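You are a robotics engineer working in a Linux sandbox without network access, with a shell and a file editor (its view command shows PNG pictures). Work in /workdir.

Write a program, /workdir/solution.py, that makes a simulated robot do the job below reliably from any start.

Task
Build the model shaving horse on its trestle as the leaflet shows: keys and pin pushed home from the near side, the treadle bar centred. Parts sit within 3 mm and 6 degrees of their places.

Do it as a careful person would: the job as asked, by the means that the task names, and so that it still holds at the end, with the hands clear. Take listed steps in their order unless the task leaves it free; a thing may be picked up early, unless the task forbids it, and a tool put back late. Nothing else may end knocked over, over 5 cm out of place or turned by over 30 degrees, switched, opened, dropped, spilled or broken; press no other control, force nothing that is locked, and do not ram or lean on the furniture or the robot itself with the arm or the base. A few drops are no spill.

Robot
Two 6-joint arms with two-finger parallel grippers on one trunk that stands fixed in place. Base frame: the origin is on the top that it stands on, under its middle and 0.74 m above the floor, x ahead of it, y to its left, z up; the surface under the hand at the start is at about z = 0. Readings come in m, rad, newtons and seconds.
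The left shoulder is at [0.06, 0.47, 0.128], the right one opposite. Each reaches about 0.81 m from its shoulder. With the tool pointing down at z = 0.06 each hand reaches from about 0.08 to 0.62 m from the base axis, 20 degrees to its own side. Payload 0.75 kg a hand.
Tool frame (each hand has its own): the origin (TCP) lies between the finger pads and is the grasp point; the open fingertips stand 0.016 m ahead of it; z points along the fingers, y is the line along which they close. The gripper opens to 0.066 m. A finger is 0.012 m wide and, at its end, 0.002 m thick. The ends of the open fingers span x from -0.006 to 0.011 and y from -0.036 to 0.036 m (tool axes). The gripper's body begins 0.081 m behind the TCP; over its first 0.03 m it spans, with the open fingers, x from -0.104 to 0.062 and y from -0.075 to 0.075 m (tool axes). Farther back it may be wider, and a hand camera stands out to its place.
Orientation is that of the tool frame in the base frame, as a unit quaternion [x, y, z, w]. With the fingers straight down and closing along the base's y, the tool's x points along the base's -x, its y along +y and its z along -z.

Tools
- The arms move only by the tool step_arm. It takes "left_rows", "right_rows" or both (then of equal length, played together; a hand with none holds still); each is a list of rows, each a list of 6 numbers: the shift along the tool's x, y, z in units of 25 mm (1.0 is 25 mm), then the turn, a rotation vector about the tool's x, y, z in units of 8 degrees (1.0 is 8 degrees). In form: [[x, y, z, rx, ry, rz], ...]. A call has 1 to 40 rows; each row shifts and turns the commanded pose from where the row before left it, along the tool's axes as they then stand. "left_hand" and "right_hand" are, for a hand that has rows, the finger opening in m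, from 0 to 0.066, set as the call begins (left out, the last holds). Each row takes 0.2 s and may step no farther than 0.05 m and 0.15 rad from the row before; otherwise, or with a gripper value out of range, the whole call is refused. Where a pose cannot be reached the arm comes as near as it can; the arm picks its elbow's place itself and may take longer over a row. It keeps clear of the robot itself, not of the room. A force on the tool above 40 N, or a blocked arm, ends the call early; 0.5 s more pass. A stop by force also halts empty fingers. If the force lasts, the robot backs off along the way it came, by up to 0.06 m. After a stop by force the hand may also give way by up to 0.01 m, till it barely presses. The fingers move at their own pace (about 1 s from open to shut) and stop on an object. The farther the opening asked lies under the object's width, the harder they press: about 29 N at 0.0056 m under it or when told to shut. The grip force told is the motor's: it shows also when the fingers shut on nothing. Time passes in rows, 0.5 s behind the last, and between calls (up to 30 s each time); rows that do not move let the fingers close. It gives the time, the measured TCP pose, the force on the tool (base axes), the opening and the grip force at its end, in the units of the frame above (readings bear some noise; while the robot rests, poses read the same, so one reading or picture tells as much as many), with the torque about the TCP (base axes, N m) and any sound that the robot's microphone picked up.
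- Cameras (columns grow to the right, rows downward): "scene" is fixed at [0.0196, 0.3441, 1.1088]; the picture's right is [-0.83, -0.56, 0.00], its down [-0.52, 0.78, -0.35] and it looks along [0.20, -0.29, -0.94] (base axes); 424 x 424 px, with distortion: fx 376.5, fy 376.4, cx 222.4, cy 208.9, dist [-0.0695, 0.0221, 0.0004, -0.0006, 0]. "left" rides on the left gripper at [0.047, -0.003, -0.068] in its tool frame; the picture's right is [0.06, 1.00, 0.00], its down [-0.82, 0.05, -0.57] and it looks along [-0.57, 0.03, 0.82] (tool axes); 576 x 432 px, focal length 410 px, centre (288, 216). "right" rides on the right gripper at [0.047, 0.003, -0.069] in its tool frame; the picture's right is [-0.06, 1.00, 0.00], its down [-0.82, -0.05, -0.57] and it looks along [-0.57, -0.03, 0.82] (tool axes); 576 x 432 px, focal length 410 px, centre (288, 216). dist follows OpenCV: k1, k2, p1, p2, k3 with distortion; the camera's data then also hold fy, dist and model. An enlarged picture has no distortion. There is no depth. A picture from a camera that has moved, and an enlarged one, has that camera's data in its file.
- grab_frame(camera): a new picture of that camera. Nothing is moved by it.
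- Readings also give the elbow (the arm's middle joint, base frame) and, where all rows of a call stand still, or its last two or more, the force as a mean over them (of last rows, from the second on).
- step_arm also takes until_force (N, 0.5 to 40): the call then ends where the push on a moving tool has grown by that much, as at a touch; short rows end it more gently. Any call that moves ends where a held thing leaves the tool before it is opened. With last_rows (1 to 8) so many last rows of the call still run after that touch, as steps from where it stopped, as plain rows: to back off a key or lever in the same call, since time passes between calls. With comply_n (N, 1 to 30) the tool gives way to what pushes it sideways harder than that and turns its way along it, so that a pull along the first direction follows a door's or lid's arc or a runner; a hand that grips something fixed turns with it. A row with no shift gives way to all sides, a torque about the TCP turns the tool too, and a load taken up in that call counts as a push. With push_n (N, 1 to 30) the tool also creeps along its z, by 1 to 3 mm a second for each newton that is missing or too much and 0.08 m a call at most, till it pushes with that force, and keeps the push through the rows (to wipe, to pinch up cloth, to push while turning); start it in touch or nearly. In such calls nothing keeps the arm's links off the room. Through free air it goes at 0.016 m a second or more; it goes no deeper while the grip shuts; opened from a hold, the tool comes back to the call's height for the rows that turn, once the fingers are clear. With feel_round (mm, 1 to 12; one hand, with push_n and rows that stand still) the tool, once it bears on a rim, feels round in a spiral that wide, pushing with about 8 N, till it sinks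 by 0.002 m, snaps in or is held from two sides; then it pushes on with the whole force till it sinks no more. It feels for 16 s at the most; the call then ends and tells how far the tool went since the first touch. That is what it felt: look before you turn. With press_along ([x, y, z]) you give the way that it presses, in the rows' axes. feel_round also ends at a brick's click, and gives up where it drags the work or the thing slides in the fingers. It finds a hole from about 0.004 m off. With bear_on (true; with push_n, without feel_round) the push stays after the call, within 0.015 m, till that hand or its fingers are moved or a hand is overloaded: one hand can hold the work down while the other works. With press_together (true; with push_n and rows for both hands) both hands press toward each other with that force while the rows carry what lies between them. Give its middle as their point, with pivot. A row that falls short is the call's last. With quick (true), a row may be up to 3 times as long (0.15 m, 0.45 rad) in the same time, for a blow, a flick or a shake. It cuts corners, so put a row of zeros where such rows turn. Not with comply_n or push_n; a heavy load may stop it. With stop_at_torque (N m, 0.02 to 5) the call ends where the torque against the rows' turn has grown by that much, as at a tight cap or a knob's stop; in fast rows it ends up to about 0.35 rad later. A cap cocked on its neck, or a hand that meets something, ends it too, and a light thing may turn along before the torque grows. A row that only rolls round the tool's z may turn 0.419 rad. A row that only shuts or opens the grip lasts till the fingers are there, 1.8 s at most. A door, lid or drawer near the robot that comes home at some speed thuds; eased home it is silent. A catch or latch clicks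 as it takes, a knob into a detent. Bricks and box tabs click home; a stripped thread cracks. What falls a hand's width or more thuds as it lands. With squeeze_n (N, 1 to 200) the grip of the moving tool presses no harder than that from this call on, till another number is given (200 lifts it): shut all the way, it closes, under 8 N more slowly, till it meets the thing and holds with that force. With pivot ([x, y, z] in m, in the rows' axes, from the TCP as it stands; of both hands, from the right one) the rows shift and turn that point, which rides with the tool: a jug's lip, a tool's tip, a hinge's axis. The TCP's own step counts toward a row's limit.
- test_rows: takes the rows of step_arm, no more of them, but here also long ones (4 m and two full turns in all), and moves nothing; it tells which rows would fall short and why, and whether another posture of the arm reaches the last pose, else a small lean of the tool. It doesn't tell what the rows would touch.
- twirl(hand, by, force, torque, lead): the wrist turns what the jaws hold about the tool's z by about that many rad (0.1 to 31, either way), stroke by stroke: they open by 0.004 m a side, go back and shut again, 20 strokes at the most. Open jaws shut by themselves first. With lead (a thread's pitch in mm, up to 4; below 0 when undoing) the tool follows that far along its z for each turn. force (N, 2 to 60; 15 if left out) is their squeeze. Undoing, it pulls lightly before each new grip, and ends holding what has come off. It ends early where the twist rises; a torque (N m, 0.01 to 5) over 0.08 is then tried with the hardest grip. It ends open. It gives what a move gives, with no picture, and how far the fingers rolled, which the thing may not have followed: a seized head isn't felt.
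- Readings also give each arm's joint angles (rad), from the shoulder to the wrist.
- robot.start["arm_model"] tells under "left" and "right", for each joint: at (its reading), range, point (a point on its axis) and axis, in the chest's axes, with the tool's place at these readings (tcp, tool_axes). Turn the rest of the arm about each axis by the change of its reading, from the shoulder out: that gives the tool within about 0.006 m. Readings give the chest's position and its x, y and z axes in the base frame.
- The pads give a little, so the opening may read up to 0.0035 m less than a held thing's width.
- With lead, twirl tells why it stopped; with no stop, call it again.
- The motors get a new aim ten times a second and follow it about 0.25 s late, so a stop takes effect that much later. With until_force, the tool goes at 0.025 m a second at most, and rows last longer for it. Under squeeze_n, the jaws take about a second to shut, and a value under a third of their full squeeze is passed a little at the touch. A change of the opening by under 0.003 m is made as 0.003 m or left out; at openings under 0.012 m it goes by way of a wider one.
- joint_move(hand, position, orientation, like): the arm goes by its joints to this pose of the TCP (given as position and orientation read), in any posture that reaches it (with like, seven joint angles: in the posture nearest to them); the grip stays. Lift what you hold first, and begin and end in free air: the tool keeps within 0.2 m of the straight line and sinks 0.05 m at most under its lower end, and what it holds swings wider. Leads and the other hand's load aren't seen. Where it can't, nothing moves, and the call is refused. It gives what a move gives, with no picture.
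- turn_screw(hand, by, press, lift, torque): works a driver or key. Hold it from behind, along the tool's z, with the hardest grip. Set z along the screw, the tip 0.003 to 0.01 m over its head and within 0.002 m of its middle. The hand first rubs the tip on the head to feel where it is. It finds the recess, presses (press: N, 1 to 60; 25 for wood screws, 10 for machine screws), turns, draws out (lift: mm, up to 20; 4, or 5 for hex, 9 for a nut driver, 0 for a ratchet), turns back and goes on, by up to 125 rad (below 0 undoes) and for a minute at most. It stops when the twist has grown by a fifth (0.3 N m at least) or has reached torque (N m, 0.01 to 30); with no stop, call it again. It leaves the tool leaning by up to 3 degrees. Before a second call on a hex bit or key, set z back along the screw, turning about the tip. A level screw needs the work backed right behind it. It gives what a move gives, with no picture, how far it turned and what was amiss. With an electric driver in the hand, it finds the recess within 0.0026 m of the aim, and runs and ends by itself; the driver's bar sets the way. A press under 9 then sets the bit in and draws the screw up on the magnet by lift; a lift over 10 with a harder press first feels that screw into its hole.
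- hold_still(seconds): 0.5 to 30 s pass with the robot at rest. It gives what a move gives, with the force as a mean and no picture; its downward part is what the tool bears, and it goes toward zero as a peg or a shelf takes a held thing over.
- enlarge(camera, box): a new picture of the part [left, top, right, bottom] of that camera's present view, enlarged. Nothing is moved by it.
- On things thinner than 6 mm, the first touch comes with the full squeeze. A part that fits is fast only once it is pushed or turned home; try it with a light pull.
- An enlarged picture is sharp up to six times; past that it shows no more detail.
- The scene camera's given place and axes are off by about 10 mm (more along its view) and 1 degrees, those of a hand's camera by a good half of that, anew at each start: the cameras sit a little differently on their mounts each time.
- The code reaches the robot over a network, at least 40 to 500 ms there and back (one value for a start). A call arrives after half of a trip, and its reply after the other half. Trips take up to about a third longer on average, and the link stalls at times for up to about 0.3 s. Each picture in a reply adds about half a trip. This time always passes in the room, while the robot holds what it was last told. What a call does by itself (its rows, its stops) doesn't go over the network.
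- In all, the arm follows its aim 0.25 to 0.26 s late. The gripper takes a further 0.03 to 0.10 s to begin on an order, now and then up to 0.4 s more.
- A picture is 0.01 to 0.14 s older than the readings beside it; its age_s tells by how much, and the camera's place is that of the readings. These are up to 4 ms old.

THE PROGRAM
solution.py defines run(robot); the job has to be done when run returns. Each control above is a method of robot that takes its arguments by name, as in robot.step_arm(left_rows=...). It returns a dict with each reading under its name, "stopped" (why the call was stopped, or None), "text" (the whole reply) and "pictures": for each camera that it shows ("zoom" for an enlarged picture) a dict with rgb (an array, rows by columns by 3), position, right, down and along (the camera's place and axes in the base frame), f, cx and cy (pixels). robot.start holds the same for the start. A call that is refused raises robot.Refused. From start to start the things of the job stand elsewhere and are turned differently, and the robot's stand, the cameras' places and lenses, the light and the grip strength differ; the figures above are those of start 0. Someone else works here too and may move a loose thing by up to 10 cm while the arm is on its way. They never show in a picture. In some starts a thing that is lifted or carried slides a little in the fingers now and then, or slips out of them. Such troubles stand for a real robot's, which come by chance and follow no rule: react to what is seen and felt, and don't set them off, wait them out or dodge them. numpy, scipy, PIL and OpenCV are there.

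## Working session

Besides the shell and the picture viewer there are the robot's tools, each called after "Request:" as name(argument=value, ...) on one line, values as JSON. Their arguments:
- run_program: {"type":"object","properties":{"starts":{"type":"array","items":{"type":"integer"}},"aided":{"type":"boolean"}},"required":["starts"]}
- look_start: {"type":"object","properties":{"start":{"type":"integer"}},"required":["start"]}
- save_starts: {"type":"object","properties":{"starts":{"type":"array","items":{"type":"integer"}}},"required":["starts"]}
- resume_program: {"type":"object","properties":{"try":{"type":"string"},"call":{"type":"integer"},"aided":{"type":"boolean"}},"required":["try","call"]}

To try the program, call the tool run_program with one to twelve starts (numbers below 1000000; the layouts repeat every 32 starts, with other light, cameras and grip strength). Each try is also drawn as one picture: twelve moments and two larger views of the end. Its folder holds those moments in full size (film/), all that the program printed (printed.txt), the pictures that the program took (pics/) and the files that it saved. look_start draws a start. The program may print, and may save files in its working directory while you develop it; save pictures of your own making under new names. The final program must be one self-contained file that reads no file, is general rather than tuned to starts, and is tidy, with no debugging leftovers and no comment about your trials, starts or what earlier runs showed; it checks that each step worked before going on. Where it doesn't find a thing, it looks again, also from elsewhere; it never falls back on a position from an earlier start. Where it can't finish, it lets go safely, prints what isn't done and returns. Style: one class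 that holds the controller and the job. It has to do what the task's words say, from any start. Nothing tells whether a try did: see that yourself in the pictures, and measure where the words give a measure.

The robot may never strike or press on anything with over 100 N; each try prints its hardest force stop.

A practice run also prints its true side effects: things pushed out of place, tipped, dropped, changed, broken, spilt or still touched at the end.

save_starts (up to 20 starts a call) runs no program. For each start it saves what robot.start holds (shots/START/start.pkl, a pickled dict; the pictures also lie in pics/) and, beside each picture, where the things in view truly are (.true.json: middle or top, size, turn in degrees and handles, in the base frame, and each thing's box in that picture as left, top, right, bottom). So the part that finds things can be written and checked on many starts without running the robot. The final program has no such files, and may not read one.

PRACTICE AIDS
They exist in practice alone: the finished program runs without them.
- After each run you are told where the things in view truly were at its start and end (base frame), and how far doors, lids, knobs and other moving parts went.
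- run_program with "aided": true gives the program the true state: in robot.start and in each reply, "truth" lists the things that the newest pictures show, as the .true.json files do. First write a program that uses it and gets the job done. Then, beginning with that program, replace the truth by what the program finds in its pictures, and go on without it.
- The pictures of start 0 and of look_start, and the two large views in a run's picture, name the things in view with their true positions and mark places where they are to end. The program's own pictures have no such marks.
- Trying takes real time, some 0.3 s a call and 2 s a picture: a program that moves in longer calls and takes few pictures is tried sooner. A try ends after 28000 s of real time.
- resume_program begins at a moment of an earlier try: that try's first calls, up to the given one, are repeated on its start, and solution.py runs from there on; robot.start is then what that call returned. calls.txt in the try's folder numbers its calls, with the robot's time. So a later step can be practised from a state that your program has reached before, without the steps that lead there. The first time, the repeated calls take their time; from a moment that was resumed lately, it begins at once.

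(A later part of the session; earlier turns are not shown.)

View /tmp/m.png

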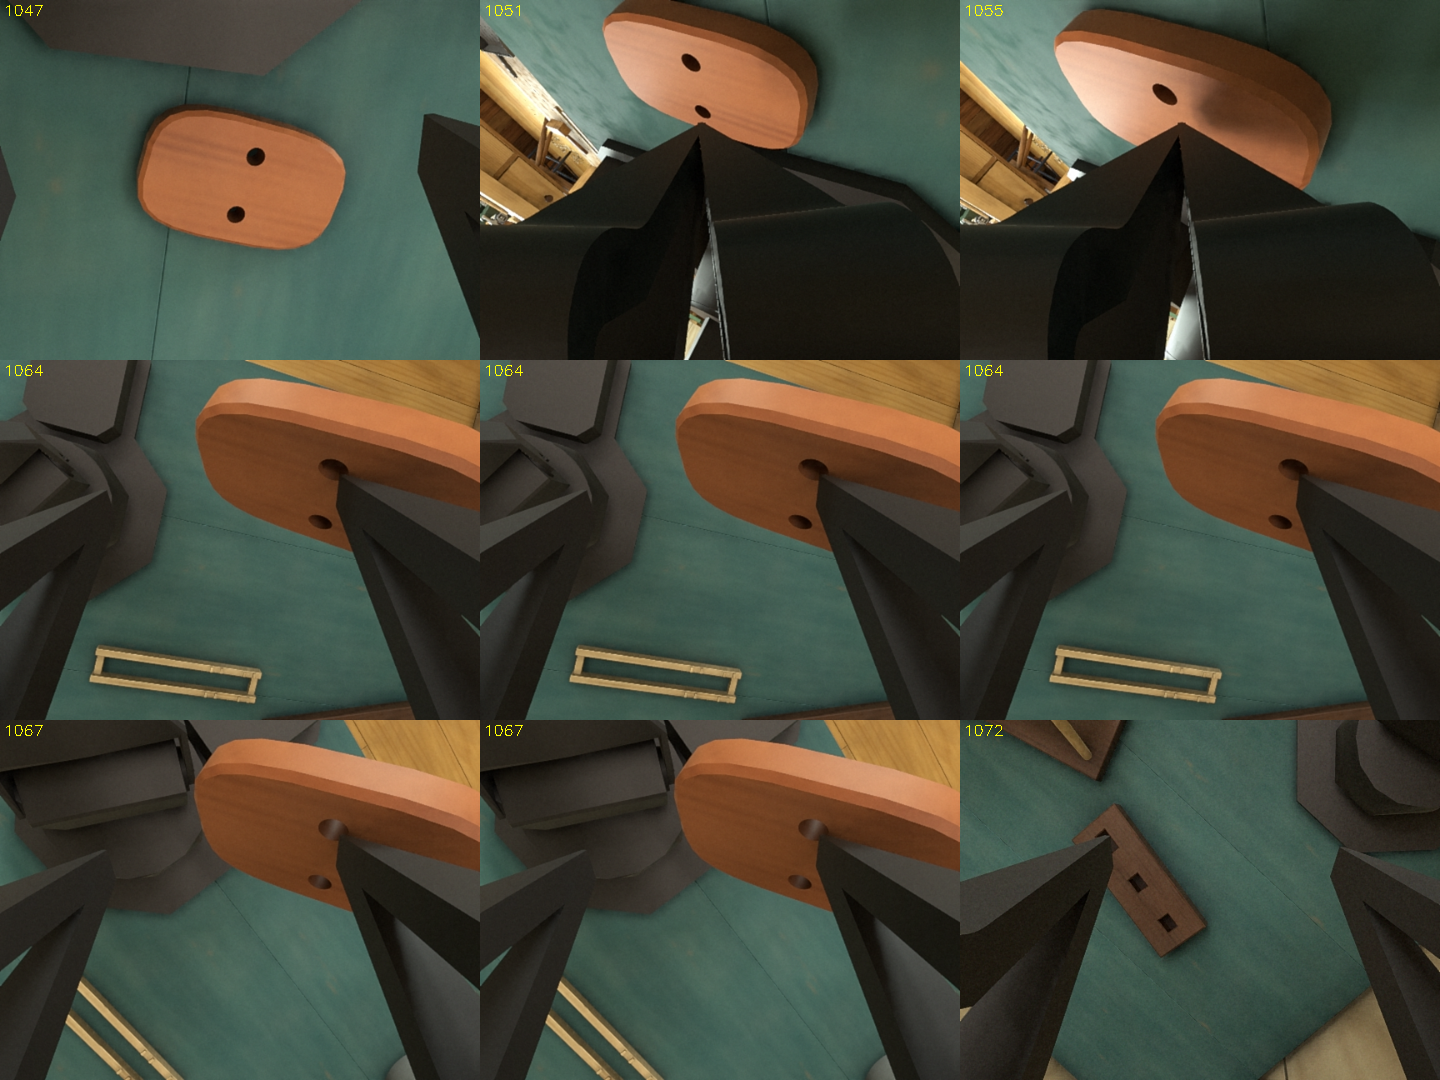

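```bash
cd /workdir && cat src/h_plan.py; sed -n 1,140p src/b_models.py
```

```text
    # ------------------------------------------------------------ choosing grips

    @staticmethod
    def ease(arm, tools, fitting=False):
        """The postures for stacks of tool poses, and for each stack a cost.

        That is endless out of reach, and high near joint limits and where the arm has had trouble before.
        """
        postures = joints_for(arm.chain, tools)
        room = np.minimum(joint_room(postures), 5 * (np.nan_to_num(wrist_radius(postures)) - 0.11)).min(0)
        smooth = np.abs(postures - postures[0]).max((0, -1)) < 0.9
        stretch = np.maximum(0.95 - postures[..., 2].min(0), 0)
        costs = 0.045 / (np.abs(room) + 0.005) + 1.2 * (1 + tools[0, ..., 2, 2]) + (12 if fitting else 3) * stretch ** 2
        for trouble in arm.troubles:
            costs += 1.5 * np.exp(-np.sum((postures[0] - trouble) ** 2, -1) / 0.3 ** 2)
        return postures, np.where((room > 0.012) & smooth, costs, np.inf)

    def grip_costs(self, arm, thing, grips, frames, lead, fitting=False):
        """For each pose of a part and each grip, the cost of taking or leaving it there and carrying it by a lead."""
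        tools, boxes = frames[:, None] @ grips.tools, self.obstacles([thing], fitting)
        table, chosen = np.full(tools.shape[:2], np.inf), tools[..., 2, 2] < 0.3
        chosen[chosen] = np.all(box_distances(boxes, place(tools[chosen], HAND_BALLS[[0, 6, 8, 10], :3])) > 0.018, -1)
        tools, widths = tools[chosen], np.broadcast_to(grips.widths, chosen.shape)[chosen]
        postures, costs = self.ease(arm, np.stack([tools, tools @ thing.kind.retreat, shifted(tools, lead), shifted(tools, lead / 2)]), fitting)
        for width, (stage, shut) in itertools.product(np.unique(widths), ((0, False), (1, False), (0, True), (2, True), (3, True))):
            balls = np.r_[HAND_BALLS, finger_balls(width if shut else opening_for(width))]
            which = np.isfinite(costs) & (widths == width)
            rooms = free_room(arm.chain, postures[stage][which], balls, boxes)
            body_room, finger_room = rooms[:, :BODY_BALLS].min(1), rooms[:, BODY_BALLS:].min(1)
            room = np.minimum(body_room + 1.5 * MM * (min(thing.failures, 4) - 1), finger_room)
            costs[which] += (np.where(room > 0.5 * MM, 0.8 * MM / (np.abs(room) + 0.5 * MM), np.inf)
                             + np.maximum(8 * MM - body_room, 0) / (1.8 * MM))
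        table[chosen] = costs + np.maximum(3 * MM - place(tools, FINGER_TIP * Z[None])[:, 0, 2], 0) / (2.5 * MM)
        return table

    def way_out(self, step, side):
        return -side * self.parts[step.on].frame[:3, :3] @ step.way

    def homes(self, step):
        """The poses in which a step's part is in its place."""
        return self.parts[step.on].frame @ step.seat @ step.kind.same

    def stroke(self, arm, thing, step, side, start, end, taking=0.0, grips=None):
        """A move of a part from one depth, or from outside, to another; with each grip's cost and best home pose."""
        grips, out = grips or grips_on(thing.kind.name), self.way_out(step, side)
        frames = shifted(self.homes(step), out * end)
        lead = out * (step.gate + STANDOFF - end) + HEADROOM if start is None else out * (start - end)
        costs = self.grip_costs(arm, thing, grips, frames, lead, True) + grips.costs + taking
        if start is None and step.level:
            mouths = pose(place(frames, thing.kind.tip[None]) + out * (step.watched - step.gate))
            mouths = (inverse(frames[:, None] @ grips.tools @ arm.mount) @ mouths)[..., :3, 3]
            costs += 2 * (np.abs(mouths[..., 1]) > 0.46 * mouths[..., 2])
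        return Record(arm=arm, step=step, side=side, end=end, table=costs, costs=costs.min(0), homes=costs.argmin(0))

    def first_strokes(self, thing, step):
        """The strokes that bring a part from outside either home, or to a pause from which it can be got home."""
        strokes = []
        for side in (1, -1) if step.kind is BAR else (1,):
            strokes += [self.stroke(arm, thing, step, side, None, 0.0) for arm in self.arms]
            for end in step.ends[1:] if step.kind is KEY else step.ends[1:][-1:]:
                rest = 220 * end if step.kind is KEY else min(
                    self.stroke(arm, thing, step, side, step.ends[1], 0.0).costs.min() for arm in self.arms)
                strokes += [self.stroke(arm, thing, step, side, None, end, rest + 1) for arm in self.arms]
        return strokes

    def plan_onward(self, thing, step):
        """The plan to take a part that is partway in as far as one grip can."""
        strokes, grips, frames = [], grips_on(thing.kind.name), thing.frame @ inverse(step.kind.same[thing.stroke.home]) @ step.kind.same
        taking = {arm.name: self.grip_costs(arm, thing, grips, frames, np.zeros(3)) / 2 for arm in self.arms}
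        for end in step.ends[(step.ends < thing.depth - 4 * MM) | (step.ends == 0)]:
            strokes += [self.stroke(arm, thing, step, thing.stroke.side, thing.depth, end, taking[arm.name]) for arm in self.arms]
            if min(each.costs.min() for each in strokes) < 5:
                break
        stroke = min(strokes, key=lambda each: each.costs.min() + 100 * each.end)
        best = self.cheapest(stroke.costs, thing)
        thing.frame, thing.stroke = frames[stroke.homes[best]], changed(stroke, home=stroke.homes[best])
        return Record(cost=stroke.costs[best], arm=stroke.arm, grip=some_grips(grips, [best]), stroke=thing.stroke)

    def cheapest(self, costs, thing):
        """The number of a low cost, chosen the more at random the more often the part has given trouble."""
        return np.argmin(costs + thing.failures * self.random.uniform(0, 0.5, len(costs)))

    def free_spots(self, thing, height=0.0, rests=None):
        """Some poses in which a part could be let go at a height over the table, with room all round."""
        kind, balls, count = thing.kind, thing.kind.balls, 12000
        rests = rests or [frame @ turn for rest in kind.rests for frame in look_alikes(kind, rest) for turn in kind.same]
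        x, y, yaw = self.random.uniform((0.06, -0.5, -np.pi), (0.58, 0.5, np.pi), (count, 3)).T
        frames = pose(np.c_[x, y, np.full(count, height)], spin(Z, yaw)) @ self.random.choice(rests, count)
        room = box_distances(self.obstacles([thing])[1:], place(frames, balls[:, :3])) - balls[:, 3]
        return frames[room.min(1) > 12 * MM]

    def best_spot(self, thing, spots, legs):
        """The spot that is cheapest for all the legs, each an arm and its grips: the cost, the pose and the first grip."""
        legs = [(arm, some_grips(grips, np.argsort(grips.costs)[:min(60, np.isfinite(grips.costs).sum())])) for arm, grips in legs]
        rough = np.zeros(len(spots))
        for arm, grips in legs:
            tools = spots[:, None] @ grips.tools
            costs = np.full(tools.shape[:2], np.inf)
            level = (tools[..., 2, 2] < -0.3) & (place(tools, finger_balls(0.02)[:6, :3])[..., 2].min(-1) > -3 * MM)
            costs[level] = self.ease(arm, tools[level][None])[1]
            rough = rough + (costs + grips.costs).min(1, initial=np.inf)
            spots, rough = spots[np.isfinite(rough)], rough[np.isfinite(rough)]
        if not len(spots):
            return np.inf, None, None
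        spots = spots[np.argsort(rough + self.random.uniform(0, 0.8, len(rough)))[:150]]
        tables = [self.grip_costs(arm, thing, grips, spots, LIFT) + grips.costs for arm, grips in legs]
        totals = sum(table.min(1) for table in tables)
        best = totals.argmin()
        return totals[best], spots[best], some_grips(legs[0][1], [tables[0][best].argmin()])

    def finishing_legs(self, thing, strokes):
        """Each arm with its grips, costed by the cheapest of its strokes."""
        grips = grips_on(thing.kind.name)
        return [(arm, changed(grips, costs=np.min([each.costs for each in strokes if each.arm is arm], 0))) for arm in self.arms]

    def plan(self, thing, strokes):
        """The arm and grip to take a loose part with, and its stroke if it need not be laid down and taken anew."""
        grips = grips_on(thing.kind.name)
        taking = {arm.name: self.grip_costs(arm, thing, grips, thing.frame[None], LIFT)[0] for arm in self.arms}
        stroke = min(strokes, key=lambda each: (taking[each.arm.name] + each.costs).min())
        costs = taking[stroke.arm.name] + stroke.costs
        best = self.cheapest(costs, thing)
        plans = [Record(cost=costs[best], arm=stroke.arm, grip=some_grips(grips, [best]), stroke=changed(stroke, home=stroke.homes[best]))]
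        if plans[0].cost > 8:
            spots = self.free_spots(thing)
            for arm, leg in itertools.product(self.arms, self.finishing_legs(thing, strokes)):
                cost, _, grip = self.best_spot(thing, spots, [(arm, changed(grips, costs=taking[arm.name] + grips.costs)), leg])
                plans.append(Record(cost=cost + 2, arm=arm, grip=grip, stroke=None))
        for askew, arm in itertools.product((False, True), self.arms):
            if min(each.cost for each in plans) > 22:
                grips = grips_on(thing.kind.name, askew)
                costs = self.grip_costs(arm, thing, grips, thing.frame[None], LIFT)[0] + grips.costs
                best = self.cheapest(costs, thing)
                plans.append(Record(cost=costs[best] + 16, arm=arm, grip=some_grips(grips, [best]), stroke=None))
        return min(plans, key=lambda each: each.cost)

    def plan_drag(self, thing):
        """The cost, arm, pose of the tool in the part's frame and shift with which to draw a flat part to where it is easily taken."""
        model, balls, grips, count = thing.kind.model, thing.kind.balls, grips_on(thing.kind.name), 2500
        middle, floor = place(thing.frame, model.middle), place(thing.frame, model.corners)[:, 2].min()
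        points = middle * [1, 1, 0] + self.random.uniform(-0.7, 0.7, (30 * count, 3)) * [model.radius, model.radius, 0]
        tops = np.array([thickness(model, thing.frame, middle + Z, points + 2.5 * MM * aside) for aside in (X, Y, -X, -Y)]).min(0)
        points = self.random.choice((points + np.outer(tops + floor, Z))[tops > 5 * MM], count)
        heading, pitch, twist = self.random.uniform((0, 0, 0), (360, 48, 360), (count, 3)).T * DEG
        axes = hand_axes(heading, pitch) @ spin(Z, twist)
        tools = pose(points - axes[:, :, 2] * FINGER_TIP + np.outer(5 * MM * np.abs(axes[:, 2, 0]), Z), axes)
        presses = grip_set(inverse(thing.frame) @ tools, np.zeros(count), 30 * length((points - middle)[:, :2], axis=1))
        shifts = np.concatenate([spin(Z, np.arange(0, 360, 20) * DEG) @ X * far for far in (0.05, 0.09, 0.14)])
        swept = place(thing.frame, balls[:, :3]) + np.linspace(0, 1, 7)[:, None, None, None] * shifts[:, None]
        room = (box_distances(self.obstacles([thing])[1:], swept) - balls[:, 3]).min(2)
        shifts = shifts[room.min(0) > np.minimum(room[0], 10 * MM) - 1 * MM]
        frames, plans = shifted(thing.frame, np.r_[np.zeros((1, 3)), shifts]), []
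        taking = np.min([self.grip_costs(arm, thing, grips, frames, LIFT) + grips.costs for arm in self.arms], (0, 2))
        for arm in self.arms:
            costs = self.grip_costs(arm, thing, presses, frames, LIFT)
            costs = costs + costs[0] + presses.costs + taking[:, None]
            costs[0] = np.inf
            end, best = np.unravel_index(self.cheapest(costs.ravel(), thing), costs.shape)
            plans.append(Record(cost=costs[end, best], arm=arm, tool=presses.tools[best], shift=(frames[end] - frames[0])[:3, 3]))
        return min(plans, key=lambda each: each.cost)


# ---------------------------------------------------------------- the kit

KEY_HOLE = (8.6, 12)


@functools.lru_cache(16)
def fingers(gap, wider=0.0):
    """Both fingers at an opening, in the tool frame, with the middle of their ends on its z."""
    half = gap / MM / 2
    return solid(*[loft([(-45, rectangle(40.6 + wider, 19.5, -0.9, side * (half + 12.8))),
                         (16, rectangle(10 + wider, 1.4, 0, side * (half + 0.7)))], 'dark') for side in (-1, 1)])


def tenon(low, high, key_height, stuff):
    """A tenon with a bevelled top and the hole for its key."""
    shaft = rectangle(17.9, 14)
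    return (loft([(low, shaft), (high - 2, shaft), (high, rectangle(14.2, 12.6))], stuff),
            bore(rectangle(*KEY_HOLE, 0, key_height), -7, 7, 0.9))


def slot(span, x, low, high):
    """A slot for the lever, with ends that are bevelled at the top."""
    return loft([(low, rectangle(span, 14.4, x)), (high - 2, rectangle(span, 14.4, x)), (high, rectangle(span + 4, 14.4, x))])


def kind(name, *pieces, lies=(), same=(), alike=(), mark=None, tip=(0, 0, 0), grips=(), retreat=40, holds=(), floor=0.0,
         **options):
    """A kind of thing.

    lies: turns that lay it down in the ways it can rest; same: turns that leave it unchanged;
    alike: turns that nearly do; mark: a point, and an axis to view it along, that tells those apart;
    tip: the point that meets its hole or peg; grips: point, closing axis, width and cost of each place to take it;
    retreat: from how far back a hand comes for it; holds and floor: the names of the things that may rest on it, and at what height.
    """
    model = solid(*pieces, **options)
    rests = []
    for lying in lies or [np.eye(4)]:
        corners = place(lying, model.corners)
        rests.append(shifted(lying, -np.r_[place(lying, model.middle)[:2], corners[:, 2].min()]))
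    return Record(name=name, model=model, stuff=pieces[0].stuff, rests=rests, same=np.array([np.eye(4), *same]),
                  alike=np.array([np.eye(4), *alike]), mark=mark, tip=np.multiply(tip, MM), grips=grips, holds=holds, floor=floor * MM,
                  retreat=at(z=-retreat), balls=covering_balls(model) if grips else None)


UPRIGHT, HALF_TURN = np.eye(4), turned(Z, 180)
ROLLS = turned(Y, np.arange(15, 360, 15))
ON_A_SIDE = [turned(Y, 90), turned(X, 90)]
KEY_SLOPE = turned(X, -5)

TRESTLE = kind(
    'trestle', prism(rectangle(409, 129.5), 1, 16.7, 'walnut'),
    *[loft([(16.7, circle(11.6, a * 184.7, b * 44.7)), (85.5, circle(14.2, a * 161.3, b * 17.2))], 'maple')
      for a in (-1, 1) for b in (-1, 1)],
    prism(rectangle(376, 48.2, -2.6), 85.5, 106.8, 'maple'),
    *[prism(rectangle(span, 14.5, x), 85.5, 106.8) for x, span in ((-155, 18.6), (-95, 18.6), (-27.8, 42))],
    *[prism(circle(7.7, x), 106.8, 128.2, 'walnut', (0, 1.4)) for x in (116, 144)], alike=[HALF_TURN], spacing=1.0 * MM)
LEAFLET = kind('leaflet', loft([(0, rectangle(420, 193)), (265, rectangle(420, 3, 0, 56))], 'paper'),
               spacing=2.0 * MM, steps=20)
BLOCK = kind('slotted block', prism(rectangle(180, 70), 0, 24, 'walnut', (0, 1.5)),
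             *[prism(rectangle(span, 15.5, x), 8, 24) for x, span in ((-60, 19.5), (0, 19.5), (60, 27.5))],
             alike=[HALF_TURN], holds=['lever'], floor=8, spacing=1.0 * MM)
PIN_REST = kind('pin rest', *[prism(rectangle(200, 8, 0, y), 0, 12, 'maple') for y in (-16, 16)],
                *[prism(rectangle(8, 24, x), 0, 8, 'maple') for x in (-94, 94)],
                holds=['pin', 'treadle bar', 'key'], floor=11, spacing=1.0 * MM)
RISER = kind(
    'riser', prism(rectangle(17.9, 14.1), 0, 16, 'cherry'), prism(rectangle(29.9, 41.9), 16, 45.6, 'cherry'),
    *tenon(45.6, 90, 71.4, 'cherry'), lies=[UPRIGHT, *ON_A_SIDE], alike=[HALF_TURN], mark=((0, 0, 71.4), Y),
    grips=[((0, 0, 78), Y, 14, 0), ((0, 0, 78), X, 18, 0), ((0, 0, 35), X, 30, 0.1), ((0, 0, 35), Y, 42, 0.1)])
BRIDGE = kind(
    'bridge', prism(cut_corners(rectangle(220, 43.6), 1.4), 0.5, 19.7, 'maple'),
    *[prism(rectangle(18.5, 14.4, x), 0.5, 19.7) for x in (-85, -25)], slot(31, 35, 0.5, 19.7),
    bore(circle(8.4, 35, 10), -21.8, -7.2, 1.4), bore(circle(8.4, 35, 10), 7.2, 21.8),
    lies=[UPRIGHT, turned(X, 90)], alike=[HALF_TURN], tip=(-55, 0, 0),
    grips=[((-45, 0, 10), Y, 44, 0), ((-20, 0, 10), Y, 44, 0.8), ((0, 0, 10), Y, 44, 1.5)])
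LEVER = kind(
    'lever', loft([(0, rectangle(15.5, 14)), (4, rectangle(25.3, 14)), (149, rectangle(25.3, 14))], 'maple'),
    *tenon(149, 195, 176.3, 'maple'), bore(circle(8.4, 0, 128), -7, 7, 1.4), bore(circle(9.3, 0, 25.2), -7, 7, 1.4),
    lies=[UPRIGHT, *ON_A_SIDE], alike=[HALF_TURN], mark=((0, 0, 176.3), Y),
    grips=[((0, 0, 172), Y, 14, 0), ((0, 0, 172), X, 18, 0.2)])
HEAD = kind(
    'head', prism(np.array([(33, 14), (17, 24), (-33, 24), (-33, -24), (17, -24), (33, -14)]), 0, 22, 'walnut', (2, 2)),
    prism(rectangle(18.6, 14.4, -13.2), 0, 22), alike=[HALF_TURN], tip=(-13, 0, 0), grips=[((-4, 0, 11), Y, 48, 0)])
SEAT = kind('seat', prism(superellipse(58, 92), 0, 14, 'cherry', (2, 2)),
            *[prism(circle(8.4, x), 0, 14) for x in (-14, 14)], same=[HALF_TURN], grips=[((0, 0, 7), X, 58, 0)])
PAD = kind('pad', prism(superellipse(54, 84), 0, 15, 'leather', (3.5, 3.5)),
           same=[HALF_TURN], grips=[((0, 0, 7.5), X, 54, 0)])
KEY = kind('key', loft([(-28, rectangle(7.9, 14.6)), (28, rectangle(7.9, 4.8))], 'walnut', 'y'),
           lies=[KEY_SLOPE, turned(Y, 90)], same=[turned(Y, 180)], alike=[HALF_TURN],
           mark=((0, 0, 0), X), tip=(0, 28, 0),
           grips=[((0, -22, 0), X, 8, 0), ((0, -14, 0), X, 8, 0.5), ((0, -26, 0), X, 8, 2), ((0, -20, 0), Z, 13, 0.8),
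                  ((0, 0, 0), Y, 56, 5)])
PIN = kind('pin', prism(circle(14), -36.5, -19.5, 'brass', (1.6, 0), 'y'),
           loft([(-19.5, circle(7.9)), (30.2, circle(7.9)), (36.5, circle(3.4))], 'brass', 'y'),
           same=ROLLS, alike=[HALF_TURN], tip=(0, 36, 0), grips=[((0, -30, 0), X, 14, 0), ((0, -8, 0), X, 8, 0.5)])
BAR = kind('treadle bar', prism(circle(8.9), -60, 60, 'walnut', (1.5, 1.5), 'y'),
           same=[*ROLLS, HALF_TURN, *(HALF_TURN @ ROLLS)], grips=[((0, y, 0), X, 9, 0) for y in (-54, -20, 20, 54)], retreat=26)
KIT = (TRESTLE, LEAFLET, BRIDGE, BLOCK, PIN_REST, LEVER, SEAT, HEAD, PAD, RISER, RISER, BAR, PIN, KEY, KEY, KEY)
SLENDER = [each.name for each in (BLOCK, PIN_REST, BAR, PIN, KEY)]


def look_alikes(kind, frame):
    """A resting thing's pose and, if there is one, another in which it would look nearly the same."""
    frames = frame @ kind.alike
    if kind is KEY:
        frames[1] = frames[1] @ turned(X, -10 * round(frame[2, 2]))
    return frames


def step(kind, on, seat, way, gate, borne, watched, home, catch, rise=0.0, pauses=(), play=(0.4, 0.3, 0.3, 0.4, 0.4, 0.4),
         pivot=None):
    """A step of the leaflet: a part goes to its seat on an earlier step's part (0 is the trestle), along a way.

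    Depths are distances from the seat. The part meets its hole at the gate, stays up by itself from the depth borne
    on, is looked at where its tip is at the depth watched, is in its place from the depth home on, and may be taken
    anew at the pauses. It enters higher by the rise, is caught by the bevels if its tip is no farther off than the
    catch, along x and across that, and sits with a play, in mm and degrees, about its middle or a pivot.
    """
    return Record(kind=kind, on=on, seat=seat, way=way, level=way[2] == 0, gate=gate * MM, borne=borne * MM,
                  watched=watched * MM, home=home * MM, catch=np.repeat(catch, [1, 2]) * MM, rise=rise * MM,
                  ends=np.multiply([0, *pauses], MM), play=np.multiply(play, np.repeat([MM, DEG], 3)),
                  pivot=pose(kind.model.middle) if pivot is None else pivot)


def key_step(on, height, rise):
    return step(KEY, on, at(0, 1, height) @ KEY_SLOPE, Y, 36, 16, 36, 1.8, (1, 2.2), rise, (9, 15), play=(0.4, 1.5, 0.5, 1, 2, 1.5))


# Till the first key holds its tail down, the bridge hangs forward and tilts the risers with it.
LEAFLET_STEPS = (
    *[step(RISER, 0, at(x, 0, 90.8), -Z, 16, 8, 25, 2.8, (1.2, 1.2), play=(0.7, 0.3, 0.4, 0.4, 1.2, 0.5)) for x in (-155, -95)],
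    step(BRIDGE, 0, at(-70, 0, 136.4), -Z, 44.2, 34, 25, 7, (2, 1.2), play=(1.2, 0.4, 0.7, 0.6, 1.8, 0.4)),
    key_step(1, 70.3, 5), key_step(2, 70.3, 3.5),
    step(LEVER, 0, at(-34.6, 0, 18.2), -Z, 138, 120, 114, 2.8, (2.8, 1.1), play=(1.2, 0.3, 0.7, 0.3, 2.5, 0.6), pivot=at(z=128)),
    step(PIN, 3, at(35, -3.6, 10), Y, 54.7, 30, 55, 2, (1.8, 1.8), pauses=(12, 26), play=(0.3, 1, 0.3, 0.5, 0, 0.5)),
    step(BAR, 6, at(0, 0, 25.2), Y, 67, 46, 7, 1.8, (1.4, 1.4), pauses=(10, 20, 31, 41), play=(0.3, 1.5, 0.4, 2, 0, 2)),
    step(HEAD, 6, at(13.2, 0, 149), -Z, 46, 36, 30, 2.8, (2, 1.1), play=(0.4, 0.3, 0.4, 0.7, 1, 1)), key_step(6, 175.3, 3.5),
    step(SEAT, 0, at(130, 0, 106.8), -Z, 21.5, 14, 15, 2.2, (1.4, 1.4)),
    step(PAD, 0, at(130, 0, 120.8), -Z, 7.5, 4, 8, 2.2, (1.4, 1.4)))
```

```bash
cd /workdir && cat src/f_class.py
```

```text
# ---------------------------------------------------------------- the controller and the job

class HorseBuilder:
    """Drives both arms, keeps track of where everything is, and builds the model."""

    def __init__(self, robot):
        self.robot = robot
        self.random = np.random.default_rng(0)
        self.arms = [self.new_arm(name, side) for name, side in zip(HANDS, (-1, 1))]
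        self.things = [Record(kind=each, frame=None, state='loose', failures=0, pinches=0, not_at=[]) for each in KIT]
        self.trestle = self.things[0]
        self.trestle.state = 'built'
        self.parts = [self.trestle] + [None] * len(LEAFLET_STEPS)
        self.walls = np.array([0.62, 0.555])
        self.unexplored = [box((0.2, -2, 0), (2, 2, 0.2)), box((-1, -0.33, 0), (2, 0.33, 0.2)),
                           box((0.49, -2, 0), (2, 0.2, 0.27))]
        self.take_readings(robot.start, True)

    @property
    def built(self):
        return [part for part in self.parts if part and part.state == 'built']

    # ------------------------------------------------------------ moving

    def new_arm(self, name, side):
        drawn = Record(side=side, base=pose((0.06, -side * 0.47, 0.128)), offsets=np.zeros(6), flange=np.eye(4))
        arm = Record(name=name, side=side, drawn=drawn, chain=changed(drawn, flange=at(x=3.3)), fix=np.eye(4),
                     doubt=1.0, load=None, way=np.ones(6), slack=np.zeros((2, 6)), troubles=[])
        arm.mount = inverse(read_tool(self.robot.start, name) @ arm.chain.flange) @ make_view(
            self.robot.start['pictures'][name]).frame
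        return arm

    def take_readings(self, reply, reset):
        for arm in self.arms:
            tool, joints = read_tool(reply, arm.name), np.array(reply[f'{arm.name}_joint angles'])[JOINT_SLOTS]
            rates, miss = tool_rates(arm.drawn, joints)[:3], tool[:3, 3] - tool_at(arm.drawn, joints)[:3, 3]
            arm.joints = joints + rates.T @ np.linalg.solve(rates @ rates.T + 0.04 * np.eye(3), miss)
            arm.gap, arm.reading = reply[f'{arm.name}_finger_gap'], list(reply[f'{arm.name}_joint angles'])
            if reset:
                arm.command, arm.aim = tool, arm.joints

    @staticmethod
    def tool(arm):
        """Where an arm's tool truly is, as far as is known."""
        return arm.fix @ tool_at(arm.chain, arm.joints)

    @staticmethod
    def posture(arm, tool):
        return joints_for(arm.chain, inverse(arm.fix) @ tool)

    def other(self, arm):
        return self.arms[arm is self.arms[0]]

    @staticmethod
    def lag(arm, joints, resting=False):
        """By how much friction and weight leave each joint off its command: the way that it last moved, or so that it stays."""
        reach = length(place(inverse(arm.drawn.base) @ tool_at(arm.drawn, joints), -0.08 * Z)[:2])
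        back, forth = arm.slack + [[0.003, 0.012 + 0.06 * reach, 0.015, 0.003, 0.003, 0.003],
                                   [-0.003, 0.002, -0.004, -0.003, -0.003, -0.003]]
        return forth + (back - forth) * (NO_CREEP if resting else arm.way < 0)

    @staticmethod
    def learn_lag(arm, start):
        """Take what an arm in free air lacks of its aim, coming from a posture, as a lesson about its joints' friction."""
        miss = np.clip(arm.joints - arm.aim, -0.02, 0.02)
        telling = (((arm.joints - start) * arm.way > 0.0015) | (miss * arm.way < 0)) & (arm.aim < WAIST_STOP - 0.005)
        miss *= np.clip(np.abs(miss) / 0.006, 0.5, 0.9) * telling
        arm.slack = np.clip(arm.slack + miss * [arm.way < 0, arm.way > 0], -0.03, 0.03)
        arm.aim = arm.aim + miss

    def command_for(self, arm, joints, resting):
        return tool_at(arm.drawn, np.minimum(joints - self.lag(arm, joints, resting), WAIST_STOP))

    def rows_to(self, arm, joints, resting=False):
        """The rows that take an arm's command to where it brings the joints to a posture."""
        twist, rows = twist_between(arm.command, self.command_for(arm, joints, resting)), []
        count = int(max(length(twist[:3]) / 0.049, length(twist[3:]) / 0.147)) + 1
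        for _ in range(count):
            back = arm.command[:3, :3].T
            rows.append(np.r_[back @ twist[:3] / 0.025, back @ twist[3:] / (8 * DEG)] / count)
            arm.command = nudged(arm.command, twist / count)
        return rows

    def follow(self, arm, postures, opening=None, rest=3, **options):
        """Lead an arm through postures, one to a row, and ease off so that it does not creep on; tells whether nothing stopped it."""
        rows = []
        for joints in postures:
            change = joints - arm.aim
            arm.way, arm.aim = np.where(np.abs(change) > 1e-4, np.sign(change), arm.way), joints
            rows += self.rows_to(arm, joints)
        rows += [np.zeros(6)] * rest + self.rows_to(arm, arm.aim, True)
        if opening is not None:
            options[f'{arm.name}_hand'] = float(np.clip(opening, 0, WIDE_OPEN))
        for batch in np.array_split(rows, (len(rows) + 39) // 40):
            reply = self.robot.step_arm(**{f'{arm.name}_rows': batch.tolist()}, **options)
            self.take_readings(reply, bool(reply['stopped']))
            if 'leant on' in reply['text']:
                arm.troubles.append(arm.joints)
            if reply['stopped'] or 'out of reach' in reply['text']:
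                arm.troubles.append(arm.joints)
                if not reply['stopped']:
                    self.renew_command(arm)
                return False
        return True

    def glide(self, arm, tool, pace=0.008):
        """Move a tool straight to a pose, by what it lacks of it; tells whether nothing stopped it."""
        start = self.tool(arm)
        twist = twist_between(start, tool)
        count = int(max(length(twist[:3]) / pace, length(twist[3:]) / 0.04)) + 1
        changes = self.posture(arm, np.array([nudged(start, twist * (k + 1) / count) for k in range(count)])) - arm.joints
        if not np.abs(changes).max() < 1.5:
            return False
        changes[:, (np.abs(changes).max(0) < 0.0015) & (changes[-1] * arm.way < 0)] = 0
        return self.follow(arm, arm.joints + np.clip(arm.aim - arm.joints, -0.004, 0.004) + changes)

    def approach(self, arm, tool, way, free=True):
        """Back off a little and come to a pose along a way, so that the joints' friction acts the same each time."""
        goal = self.posture(arm, tool)
        run = goal - self.posture(arm, shifted(tool, -5 * MM * way))
        if not np.abs(np.r_[run, goal - arm.joints]).max() < 0.5 or np.any(goal > WAIST_STOP + 0.01):
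            return False
        run = np.sign(np.where(np.abs(run) > 0.001, run, arm.way)) * np.maximum(np.abs(run), RUN_UP)
        for postures in (line_of(arm.joints, goal - run, 0.02), goal - run * np.linspace(0.75, 0, 4)[:, None]):
            start = arm.joints
            if not self.follow(arm, postures):
                return False
            if free:
                self.learn_lag(arm, start)
        return True

    def settle(self, arm, tool, way, within=1.2 * MM, tries=4):
        """Come to a pose in free air along a way, and again if the joints' friction leaves too much over."""
        for _ in range(tries):
            if not self.approach(arm, tool, way):
                return False
            if gap_between(self.tool(arm), tool)[0] < within:
                break
        return True

    def wiggle(self, arm, tool, way, radius):
        """Press toward a pose while circling about it, so that a part finds its way past a rim."""
        shares = np.linspace(0, 1, 25)
        offsets = spin(way, 6 * np.pi * shares) @ unit(np.cross(way, X + Y + Z)) * radius * np.sin(np.pi * shares)[:, None]
        postures = self.posture(arm, shifted(tool, offsets))
        return np.abs(postures - arm.joints).max() < 0.5 and self.follow(arm, postures)

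    def relax(self, arm):
        """Stop pressing on whatever holds an arm up."""
        arm.aim = arm.joints
        self.follow(arm, [], rest=0)

    def set_fingers(self, arm, opening):
        self.follow(arm, [], opening, 6)

    def squeeze(self, arm):
        """Shut the fingers, gently till they touch and then firmly; tells whether nothing stopped them."""
        self.relax(arm)
        free = self.follow(arm, [], 0.0, 8, squeeze_n=7)
        return self.follow(arm, [], 0.0 if free else None, 2, squeeze_n=200) and free

    def renew_command(self, arm):
        """Command an arm to where it is, so that its command, which drifts with each row, is known again."""
        arm.aim, command = arm.joints, self.command_for(arm, arm.joints, True)
        try:
            reply = self.robot.joint_move(hand=arm.name, position=command[:3, 3].tolist(), like=arm.reading,
                                          orientation=Rotation.from_matrix(command[:3, :3]).as_quat().tolist())
        except self.robot.Refused:
            return
        arm.command = command
        self.take_readings(reply, bool(reply['stopped']))

    def standing(self, without=()):
        """The things whose places are known and that are not in a hand."""
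        return [thing for thing in self.things
                if thing.frame is not None and thing.state != 'held' and not any(thing is t for t in without)]

    def fixtures(self):
        """Boxes for what stands fast on the table: the walls, the camera's mast, a carton and the arms' bases."""
        front, left = self.walls
        boxes = [box((front, -2, 0), (2, 2, 2)), box((-2, left, 0), (2, 2, 2)),
                 box((-0.02, -0.02, 0), (0.02, 0.02, 1)), box((-0.05, -0.05, 0), (0.05, 0.05, 0.07)),
                 box((0.35, -2, 0), (2, -0.62, 0.3)), box((-1, -2, 0), (2, -0.6, 0.06))]
        for base in (arm.drawn.base for arm in self.arms):
            boxes += [box(-0.108 * Z, -0.108 * Z, base, 0.119), box(-0.1 * Z, -0.013 * Z, base, 0.065),
                      box((-0.2, -0.06, -0.128), (0, 0.06, -0.045), base)]
        return boxes

    def obstacles(self, without=(), snug=False):
        """Boxes for the table, the fixtures and the things that stand about; snug has the built ones on their seats."""
        boxes = [box((-2, -2, -1), (2, 2, -1.5 * MM)), *self.fixtures(), *self.unexplored]
        for thing in self.standing(without):
            seated = snug and thing.state == 'built' and thing is not self.trestle
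            frame = self.homes(thing.stroke.step)[thing.stroke.home] if seated else thing.frame
            boxes += [box(*ends, frame) for ends in thing.kind.model.bounds]
        return boxes

    @staticmethod
    def tool_balls(arm):
        """Balls that cover a hand and what it holds, in the tool's frame."""
        balls = [HAND_BALLS, finger_balls(arm.gap)]
        if arm.load:
            balls.append(np.c_[place(arm.grip, arm.load.kind.balls[:, :3]), arm.load.kind.balls[:, 3]])
        return np.concatenate(balls)

    def balls(self, arm, joints=None):
        return arm_balls(arm.chain, arm.joints if joints is None else joints, self.tool_balls(arm))

    def travel(self, arm, goal, opening=None):
        """Take an arm to a posture through free air; tells whether it got there."""
        boxes, balls, beside = self.obstacles(), self.tool_balls(arm), self.balls(self.other(arm))
        if opening is not None:
            balls = np.r_[balls, finger_balls(opening)]
        ends = np.array([arm.joints, goal])
        if joint_room(goal) < -0.01:
            return False
        if opening is None and np.abs(goal - arm.joints).max() < 0.04:
            return True
        rooms = free_room(arm.chain, ends, balls, boxes, beside).min(1)

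        def is_free(postures):
            nearness = np.abs(postures[:, None] - ends).max(-1)
            wanted = np.minimum(0.025, (rooms - 0.003 + 0.06 * nearness).min(1))
            return (free_room(arm.chain, postures, balls, boxes, beside).min(1) > wanted) & (wrist_radius(postures) > 0.1)

        path = find_path(arm.joints, goal, is_free, self.random)
        if path is None:
            return False
        arm.slack, arm.fix, arm.doubt = arm.slack / 2, np.eye(4), 1.0
        self.renew_command(arm)
        if not self.follow(arm, np.concatenate([line_of(a, b, 0.08) for a, b in zip([arm.joints] + path, path)]), opening):
            return False
        self.learn_lag(arm, ([ends[0]] + path)[-2])
        return True

    def park(self, arm):
        return self.travel(arm, joints_for(arm.chain, pose((0.33, -arm.side * 0.38, 0.33), hand_axes(arm.side * 20 * DEG, 25 * DEG))))

    # ------------------------------------------------------------ looking

    def look(self, arm, point=None, radius=None):
        """A view from an arm's camera, enlarged to a ball round a point if one is given."""
        camera = self.tool(arm) @ arm.mount
        if point is None:
            picture = self.robot.grab_frame(camera=arm.name)['pictures'][arm.name]
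        else:
            whole = Record(frame=camera, **lens_of(self.robot.start['pictures'][arm.name]))
            pixel, depth = project(whole, point)
            half = np.clip(radius / depth * whole.focal / whole.size[1], 1 / 12, 0.5) * whole.size
            pixel = np.clip(pixel, half, whole.size - half)
            picture = self.robot.enlarge(camera=arm.name, box=[int(v) for v in (*(pixel - half), *(pixel + half))])
            picture = picture['pictures']['zoom']
        return self.placed(changed(make_view(picture), arm=arm, arms=[changed(each) for each in self.arms]))

    def placed(self, view):
        """A view with its camera and both hands where the arms' models put them when it was taken."""
        then = [changed(each, chain=arm.chain) for each, arm in zip(view.arms, self.arms)]
        own, other = then if view.arm is self.arms[0] else then[::-1]
        return changed(view, frame=self.tool(own) @ view.arm.mount, tool=self.tool(own), joints=own.joints, fix=own.fix, doubt=own.doubt,
                       blockers=[(fingers(each.gap, 7 * (each is other)), self.tool(each)) for each in then],
                       balls=arm_balls(other.chain, other.joints, HAND_BALLS))

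    def viewpoints(self, arm, point, grid, beside, glances=np.eye(4)):
        """Which of the rows of heading, dip, distance and roll let an arm's camera face a point, but for some glances.

        Gives their numbers, the camera's poses and the postures.
        """
        axes = spin(Z, grid[:, 0]) @ spin(Y, grid[:, 1]) @ spin(X, grid[:, 3])
        cameras = pose(point - axes[:, :, 0] * grid[:, 2:3], axes @ np.c_[Y, Z, X] @ spin(X, -5 * DEG))[:, None] @ glances
        postures = joints_for(arm.chain, cameras @ inverse(arm.mount))
        keep = (joint_room(postures) > 0.03) & (wrist_radius(postures) > 0.11)
        balls = np.r_[self.tool_balls(arm), finger_balls(WIDE_OPEN)]
        keep[keep] = free_room(arm.chain, postures[keep], balls, self.obstacles(), beside).min(1) > 0.025
        return np.nonzero(keep)[0], cameras[keep], postures[keep]

    def watch(self, arm, point, dip, distance, swings=(0.0,), roll=0.0, subject=None):
        """Point an arm's camera at a point, as nearly in one of the wished ways as there is room for.

        Swings are headings, counted from the arm's own toward the point. Only the subject may stand in the way.
        """
        offsets = np.array(list(itertools.product(np.arange(-60, 61, 20) * DEG, np.arange(-30, 31, 10) * DEG,
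                                                  distance * np.array([0, -0.15, 0.15, 0.35]), np.arange(-150, 181, 30) * DEG)))
        grid = np.concatenate([offsets + [self.heading(arm, point) + swing, dip, distance, roll] for swing in swings])
        numbers, cameras, postures = self.viewpoints(arm, point, grid, self.balls(self.other(arm)))
        costs = np.abs(offsets[numbers % len(offsets)]) @ [0.4, 1, 1 / distance, 0.12]
        for model, frame in self.solids([subject]) if subject else ():
            costs += thickness(model, frame, point, cameras[:, :3, 3]) > 0
        return any(self.travel(arm, postures[k], WIDE_OPEN) for k in np.argsort(costs)[:3])

    @staticmethod
    def heading(arm, point):
        return np.arctan2(*(point - arm.drawn.base[:3, 3])[1::-1])
```

```bash
cd /workdir && cat dev/ed.py dev/st.py; grep -n "def thickness" -A22 src/*.py | cut -d- -f3- ; ls runs/039_start217/state*; ls runs/039_start196/state*; ./lg 039_start196 0 5000 '> build|plan |plan_drag|STOP|> drag|reach' | tail -50
```

```text
import os
def _p(path): return '/workdir/'+path if '/' in path or '.' in path else f'/workdir/src/{path}.py'
def sub(path,old,new):
    path=_p(path); s=open(path).read(); assert s.count(old)==1,(path,old[:50],s.count(old)); open(path,'w').write(s.replace(old,new))
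def between(path,a,b,new):
    path=_p(path); s=open(path).read(); i=s.index(a); j=s.index(b,i) if b else len(s); open(path,'w').write(s[:i]+new+s[j:])
"""Offline helpers: load the current code and a saved state."""
import sys,glob,pickle,os
os.environ['OMP_NUM_THREADS']='1'
import numpy as np
G={}
exec(''.join(open(f).read() for f in sorted(glob.glob(os.environ.get('SRC','/workdir/src')+'/*.py'))),G)
globals().update({k:v for k,v in G.items() if not k.startswith('__')})
cv2.setNumThreads(1)
np.set_printoptions(precision=2,suppress=True,linewidth=180)
kinds={k.name:k for k in KIT}
class Un(pickle.Unpickler):
    def persistent_load(s,n): return kinds[n]
def load(p): return Un(open(p,'rb')).load()
def make(d,run):
    e=HorseBuilder.__new__(HorseBuilder); vars(e).update(d); e.robot=Record(start=startof(run))
    for a in e.arms: a.troubles=getattr(a,'troubles',[])
    for t in e.things: t.not_at=getattr(t,'not_at',[])
    for t,st in zip(e.parts[1:],LEAFLET_STEPS):
        if t is not None and getattr(t,'stroke',None): t.stroke.step=st
    return e
_s={}
def startof(run):
    if run not in _s: _s[run]=pickle.load(open(f'/workdir/runs/{run}/start.pkl','rb'))
    return _s[run]
def state(run,n): return make(load(f'/workdir/runs/{run}/state{n}.pkl'),run)
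def toned(v):
    v.creep=np.eye(4)
    if v.tone is None: v.tone=cv2.GaussianBlur(np.sqrt(v.rgb.astype(np.float32)+8),(0,0),0.7)
    return v
def upgrade(e,args):
    """Old corpus records -> present fields."""
    for a in e.arms: a.doubt=getattr(a,'doubt',1.0 if np.allclose(a.fix,np.eye(4)) else TRACKED)
    def up(v):
        for a in v.arms: a.doubt=getattr(a,'doubt',1.0 if np.allclose(a.fix,np.eye(4)) else TRACKED)
        return e.placed(toned(v))
    return up
src/a_geometry.py:212:def thickness(model, frame, eye, points):
    """How much of a model's material lies between the eye and each point."""
    back = inverse(frame)
    eye = place(back, eye)
    rays = place(back, points) - eye
    lengths = length(rays, axis=1)
    rays = rays / lengths[:, None]
    near = length(np.cross(rays, model.middle - eye), axis=1) < model.radius
    result = np.zeros(len(points))
    if near.any():
        slope = (rays[near] @ model.planes[:, :3].T).astype(np.float32)
        slope[slope == 0] = 1e-12
        reach = -(model.planes[:, :3] @ eye + model.planes[:, 3]).astype(np.float32) / slope
        enter = np.maximum.reduceat(np.where(slope < 0, reach, 0), model.starts, 1)
        leave = np.minimum.reduceat(np.where(slope > 0, reach, 9), model.starts, 1)
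        chords = np.minimum(leave, lengths[near, None]) - np.maximum(enter, 0)
        result[near] = np.maximum(chords, 0) @ model.signs
    return result


def covering_balls(model):
    """Balls (x, y, z and radius) that together hold a model."""
    balls = []
runs/039_start217/state1016.pkl
runs/039_start217/state1038.pkl
runs/039_start217/state1061.pkl
runs/039_start217/state1258.pkl
runs/039_start217/state1355.pkl
runs/039_start217/state1451.pkl
runs/039_start217/state1545.pkl
runs/039_start217/state160.pkl
runs/039_start217/state1644.pkl
runs/039_start217/state1739.pkl
runs/039_start217/state1835.pkl
runs/039_start217/state196.pkl
runs/039_start217/state250.pkl
runs/039_start217/state310.pkl
runs/039_start217/state377.pkl
runs/039_start217/state395.pkl
runs/039_start217/state469.pkl
runs/039_start217/state491.pkl
runs/039_start217/state574.pkl
runs/039_start217/state649.pkl
runs/039_start217/state714.pkl
runs/039_start217/state774.pkl
runs/039_start217/state810.pkl
runs/039_start217/state880.pkl
runs/039_start217/state957.pkl
runs/039_start217/state97.pkl
runs/039_start217/state977.pkl
runs/039_start217/state994.pkl
runs/039_start196/state1038.pkl
runs/039_start196/state1124.pkl
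runs/039_start196/state1152.pkl
runs/039_start196/state1175.pkl
runs/039_start196/state1198.pkl
runs/039_start196/state1222.pkl
runs/039_start196/state1246.pkl
runs/039_start196/state1272.pkl
runs/039_start196/state1297.pkl
runs/039_start196/state1310.pkl
runs/039_start196/state1323.pkl
runs/039_start196/state1347.pkl
runs/039_start196/state1369.pkl
runs/039_start196/state165.pkl
runs/039_start196/state201.pkl
runs/039_start196/state267.pkl
runs/039_start196/state284.pkl
runs/039_start196/state315.pkl
runs/039_start196/state385.pkl
runs/039_start196/state419.pkl
runs/039_start196/state490.pkl
runs/039_start196/state509.pkl
runs/039_start196/state541.pkl
runs/039_start196/state611.pkl
runs/039_start196/state632.pkl
runs/039_start196/state725.pkl
runs/039_start196/state755.pkl
runs/039_start196/state786.pkl
runs/039_start196/state839.pkl
runs/039_start196/state910.pkl
runs/039_start196/state96.pkl
runs/039_start196/state988.pkl
758 plan pin:loose@[44.9 -48.6 0.7] R cost 2.7 at [0. -31.7 12.9] z [0. -0.1 -1.] w 14 side 1 end 0 
789 plan pin:loose@[47.4 -43.4 0.7] R cost 2.7 at [0. -31.7 12.9] z [0. 0.1 -1.] w 14 side 1 end 0 
842 plan pin:loose@[45.8 -44.2 0.7] R cost 2.7 at [0. -31.7 12.9] z [-0. -0.1 -1.] w 14 side 1 end 0 
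909 > build 8
915 plan treadle bar:loose@[32.9 -26. 1.6] R cost 6.4 at [0. 54. 10.5] z [0. 0. -1.] w 9 side 1 end 41 
1037 > build 9
1044 plan head:loose@[18.5 -7.2 0.1] L cost 1.5 at [-8. 0. 20.7] z [-0.3 -0.3 -0.9] w 48 side 1 end 0 
1123 > build 10
1129 plan key:loose@[17.2 -38.9 0.5] R cost 18.7 at [3.2 -27.4 16.8] z [-0.5 0.3 -0.8] w 11 relay 
1138 TEXT right hand out of reach, approached as far as the arm can: row 2 (row 2: the arm would meet the robot's body; short by 0
1161 plan key:loose@[17.3 -38.9 0.5] R cost 19.0 at [3.4 -23.2 17.5] z [-0.2 -0.1 -1.] w 13 relay 
1163 TEXT right hand out of reach, approached as far as the arm can: row 17 (row 17: the arm would meet the robot's body; short by
1184 plan key:loose@[17.3 -38.9 0.5] R cost 18.8 at [3.7 -24.9 16.8] z [-0.3 -0. -1.] w 12 relay 
1186 TEXT right hand out of reach, approached as far as the arm can: row 32 (row 32: the arm would meet the robot's body; short by
1207 plan key:loose@[17.3 -38.9 0.5] R cost 19.0 at [4.1 -22.8 14.7] z [-0.5 0.3 -0.8] w 12 relay 
1207 > drag key:loose@[17.3 -38.9 0.5]
1207 plan_drag R cost 2.2 shift [10.7 -9. 0.] at [17.7 -38.6 2.6] z [-0.2 -0.2 -0.9] (95s)
1219 STOP stopped in row 5 (right hand): the force on the tool passed its limit at 52 N (the readings are from after the stop); th
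1231 plan key:loose@[17.3 -39.2 0.5] R cost 19.3 at [4.5 -29.9 14.7] z [-0.6 0.3 -0.8] w 13 relay 
1231 > drag key:loose@[17.3 -39.2 0.5]
1231 plan_drag R cost 2.1 shift [13.2 -4.8 0.] at [18. -39.1 2.6] z [-0.3 -0.1 -0.9] (75s)
1243 STOP stopped in row 6 (right hand): the force on the tool passed its limit at 50 N (the readings are from after the stop); th
1255 plan key:loose@[17.3 -39.1 0.5] R cost 19.3 at [4.6 -16.7 14.9] z [-0. -0.6 -0.8] w 13 relay 
1255 > drag key:loose@[17.3 -39.1 0.5]
1255 plan_drag R cost 2.2 shift [13.2 -4.8 0.] at [17.6 -38.4 2.5] z [-0.1 -0.4 -0.9] (64s)
1269 STOP stopped in row 5 (right hand): the force on the tool passed its limit at 46 N (the readings are from after the stop); th
1281 plan key:loose@[17.4 -39.3 0.5] R cost 19.0 at [4.1 -22.8 14.7] z [-0.5 0.3 -0.8] w 12 relay 
1281 > drag key:loose@[17.4 -39.3 0.5]
1281 plan_drag R cost 2.3 shift [10.7 -9. 0.] at [18.2 -39.3 2.6] z [-0.4 -0. -0.9] (58s)
1294 STOP stopped in row 6 (right hand): the force on the tool passed its limit at 45 N (the readings are from after the stop); th
1306 plan key:loose@[17.4 -39.3 0.5] R cost 19.3 at [4.4 -21.7 17.6] z [-0.2 -0.4 -0.9] w 13 relay 
1306 > drag key:loose@[17.4 -39.3 0.5]
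1306 plan_drag R cost 2.3 shift [13.2 -4.8 0.] at [18.1 -39.5 2.6] z [-0.2 -0.2 -1.] (55s)
1308 TEXT right hand out of reach, approached as far as the arm can: row 21 (row 21: the arm would meet the robot's body; short by
1319 plan key:loose@[17.4 -39.3 0.5] R cost 19.2 at [3.7 -28.5 16.8] z [-0.4 0.1 -0.9] w 12 relay 
1319 > drag key:loose@[17.4 -39.3 0.5]
1319 plan_drag R cost 2.4 shift [7. 12.1 0.] at [17.8 -39.3 2.5] z [-0.3 -0.1 -1.] (56s)
1321 TEXT right hand out of reach, approached as far as the arm can: row 26 (row 26: the arm would meet the robot's body; short by
1332 plan key:loose@[17.4 -39.3 0.5] R cost 19.4 at [5.3 -21. 15.2] z [-0.1 -0.6 -0.8] w 13 relay 
1332 > drag key:loose@[17.4 -39.3 0.5]
1332 plan_drag R cost 2.2 shift [2.4 13.8 0.] at [17.9 -39.1 2.6] z [-0.4 -0.2 -0.9] (51s)
1344 STOP stopped in row 5 (right hand): the force on the tool passed its limit at 44 N (the readings are from after the stop); th
1356 plan key:loose@[17.3 -39.4 0.5] R cost 19.4 at [4.5 -29.9 14.7] z [-0.6 0.3 -0.8] w 13 relay 
1356 > drag key:loose@[17.3 -39.4 0.5]
1356 plan_drag R cost 2.5 shift [10.7 9. 0.] at [17.6 -38.5 2.3] z [-0.3 -0.4 -0.9] (41s)
1366 STOP stopped in row 5 (right hand): the force on the tool passed its limit at 49 N (the readings are from after the stop); th
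1378 plan key:loose@[17.3 -39.4 0.5] R cost 19.2 at [4.1 -22.8 14.7] z [-0.5 0.3 -0.8] w 12 relay 
1378 > drag key:loose@[17.3 -39.4 0.5]
1378 plan_drag R cost 2.4 shift [13.2 -4.8 0.] at [17.9 -39.8 2.6] z [-0.4 0.2 -0.9] (39s)
1388 STOP stopped in row 9 (right hand): the force on the tool passed its limit at 40 N (the readings are from after the stop); th
```

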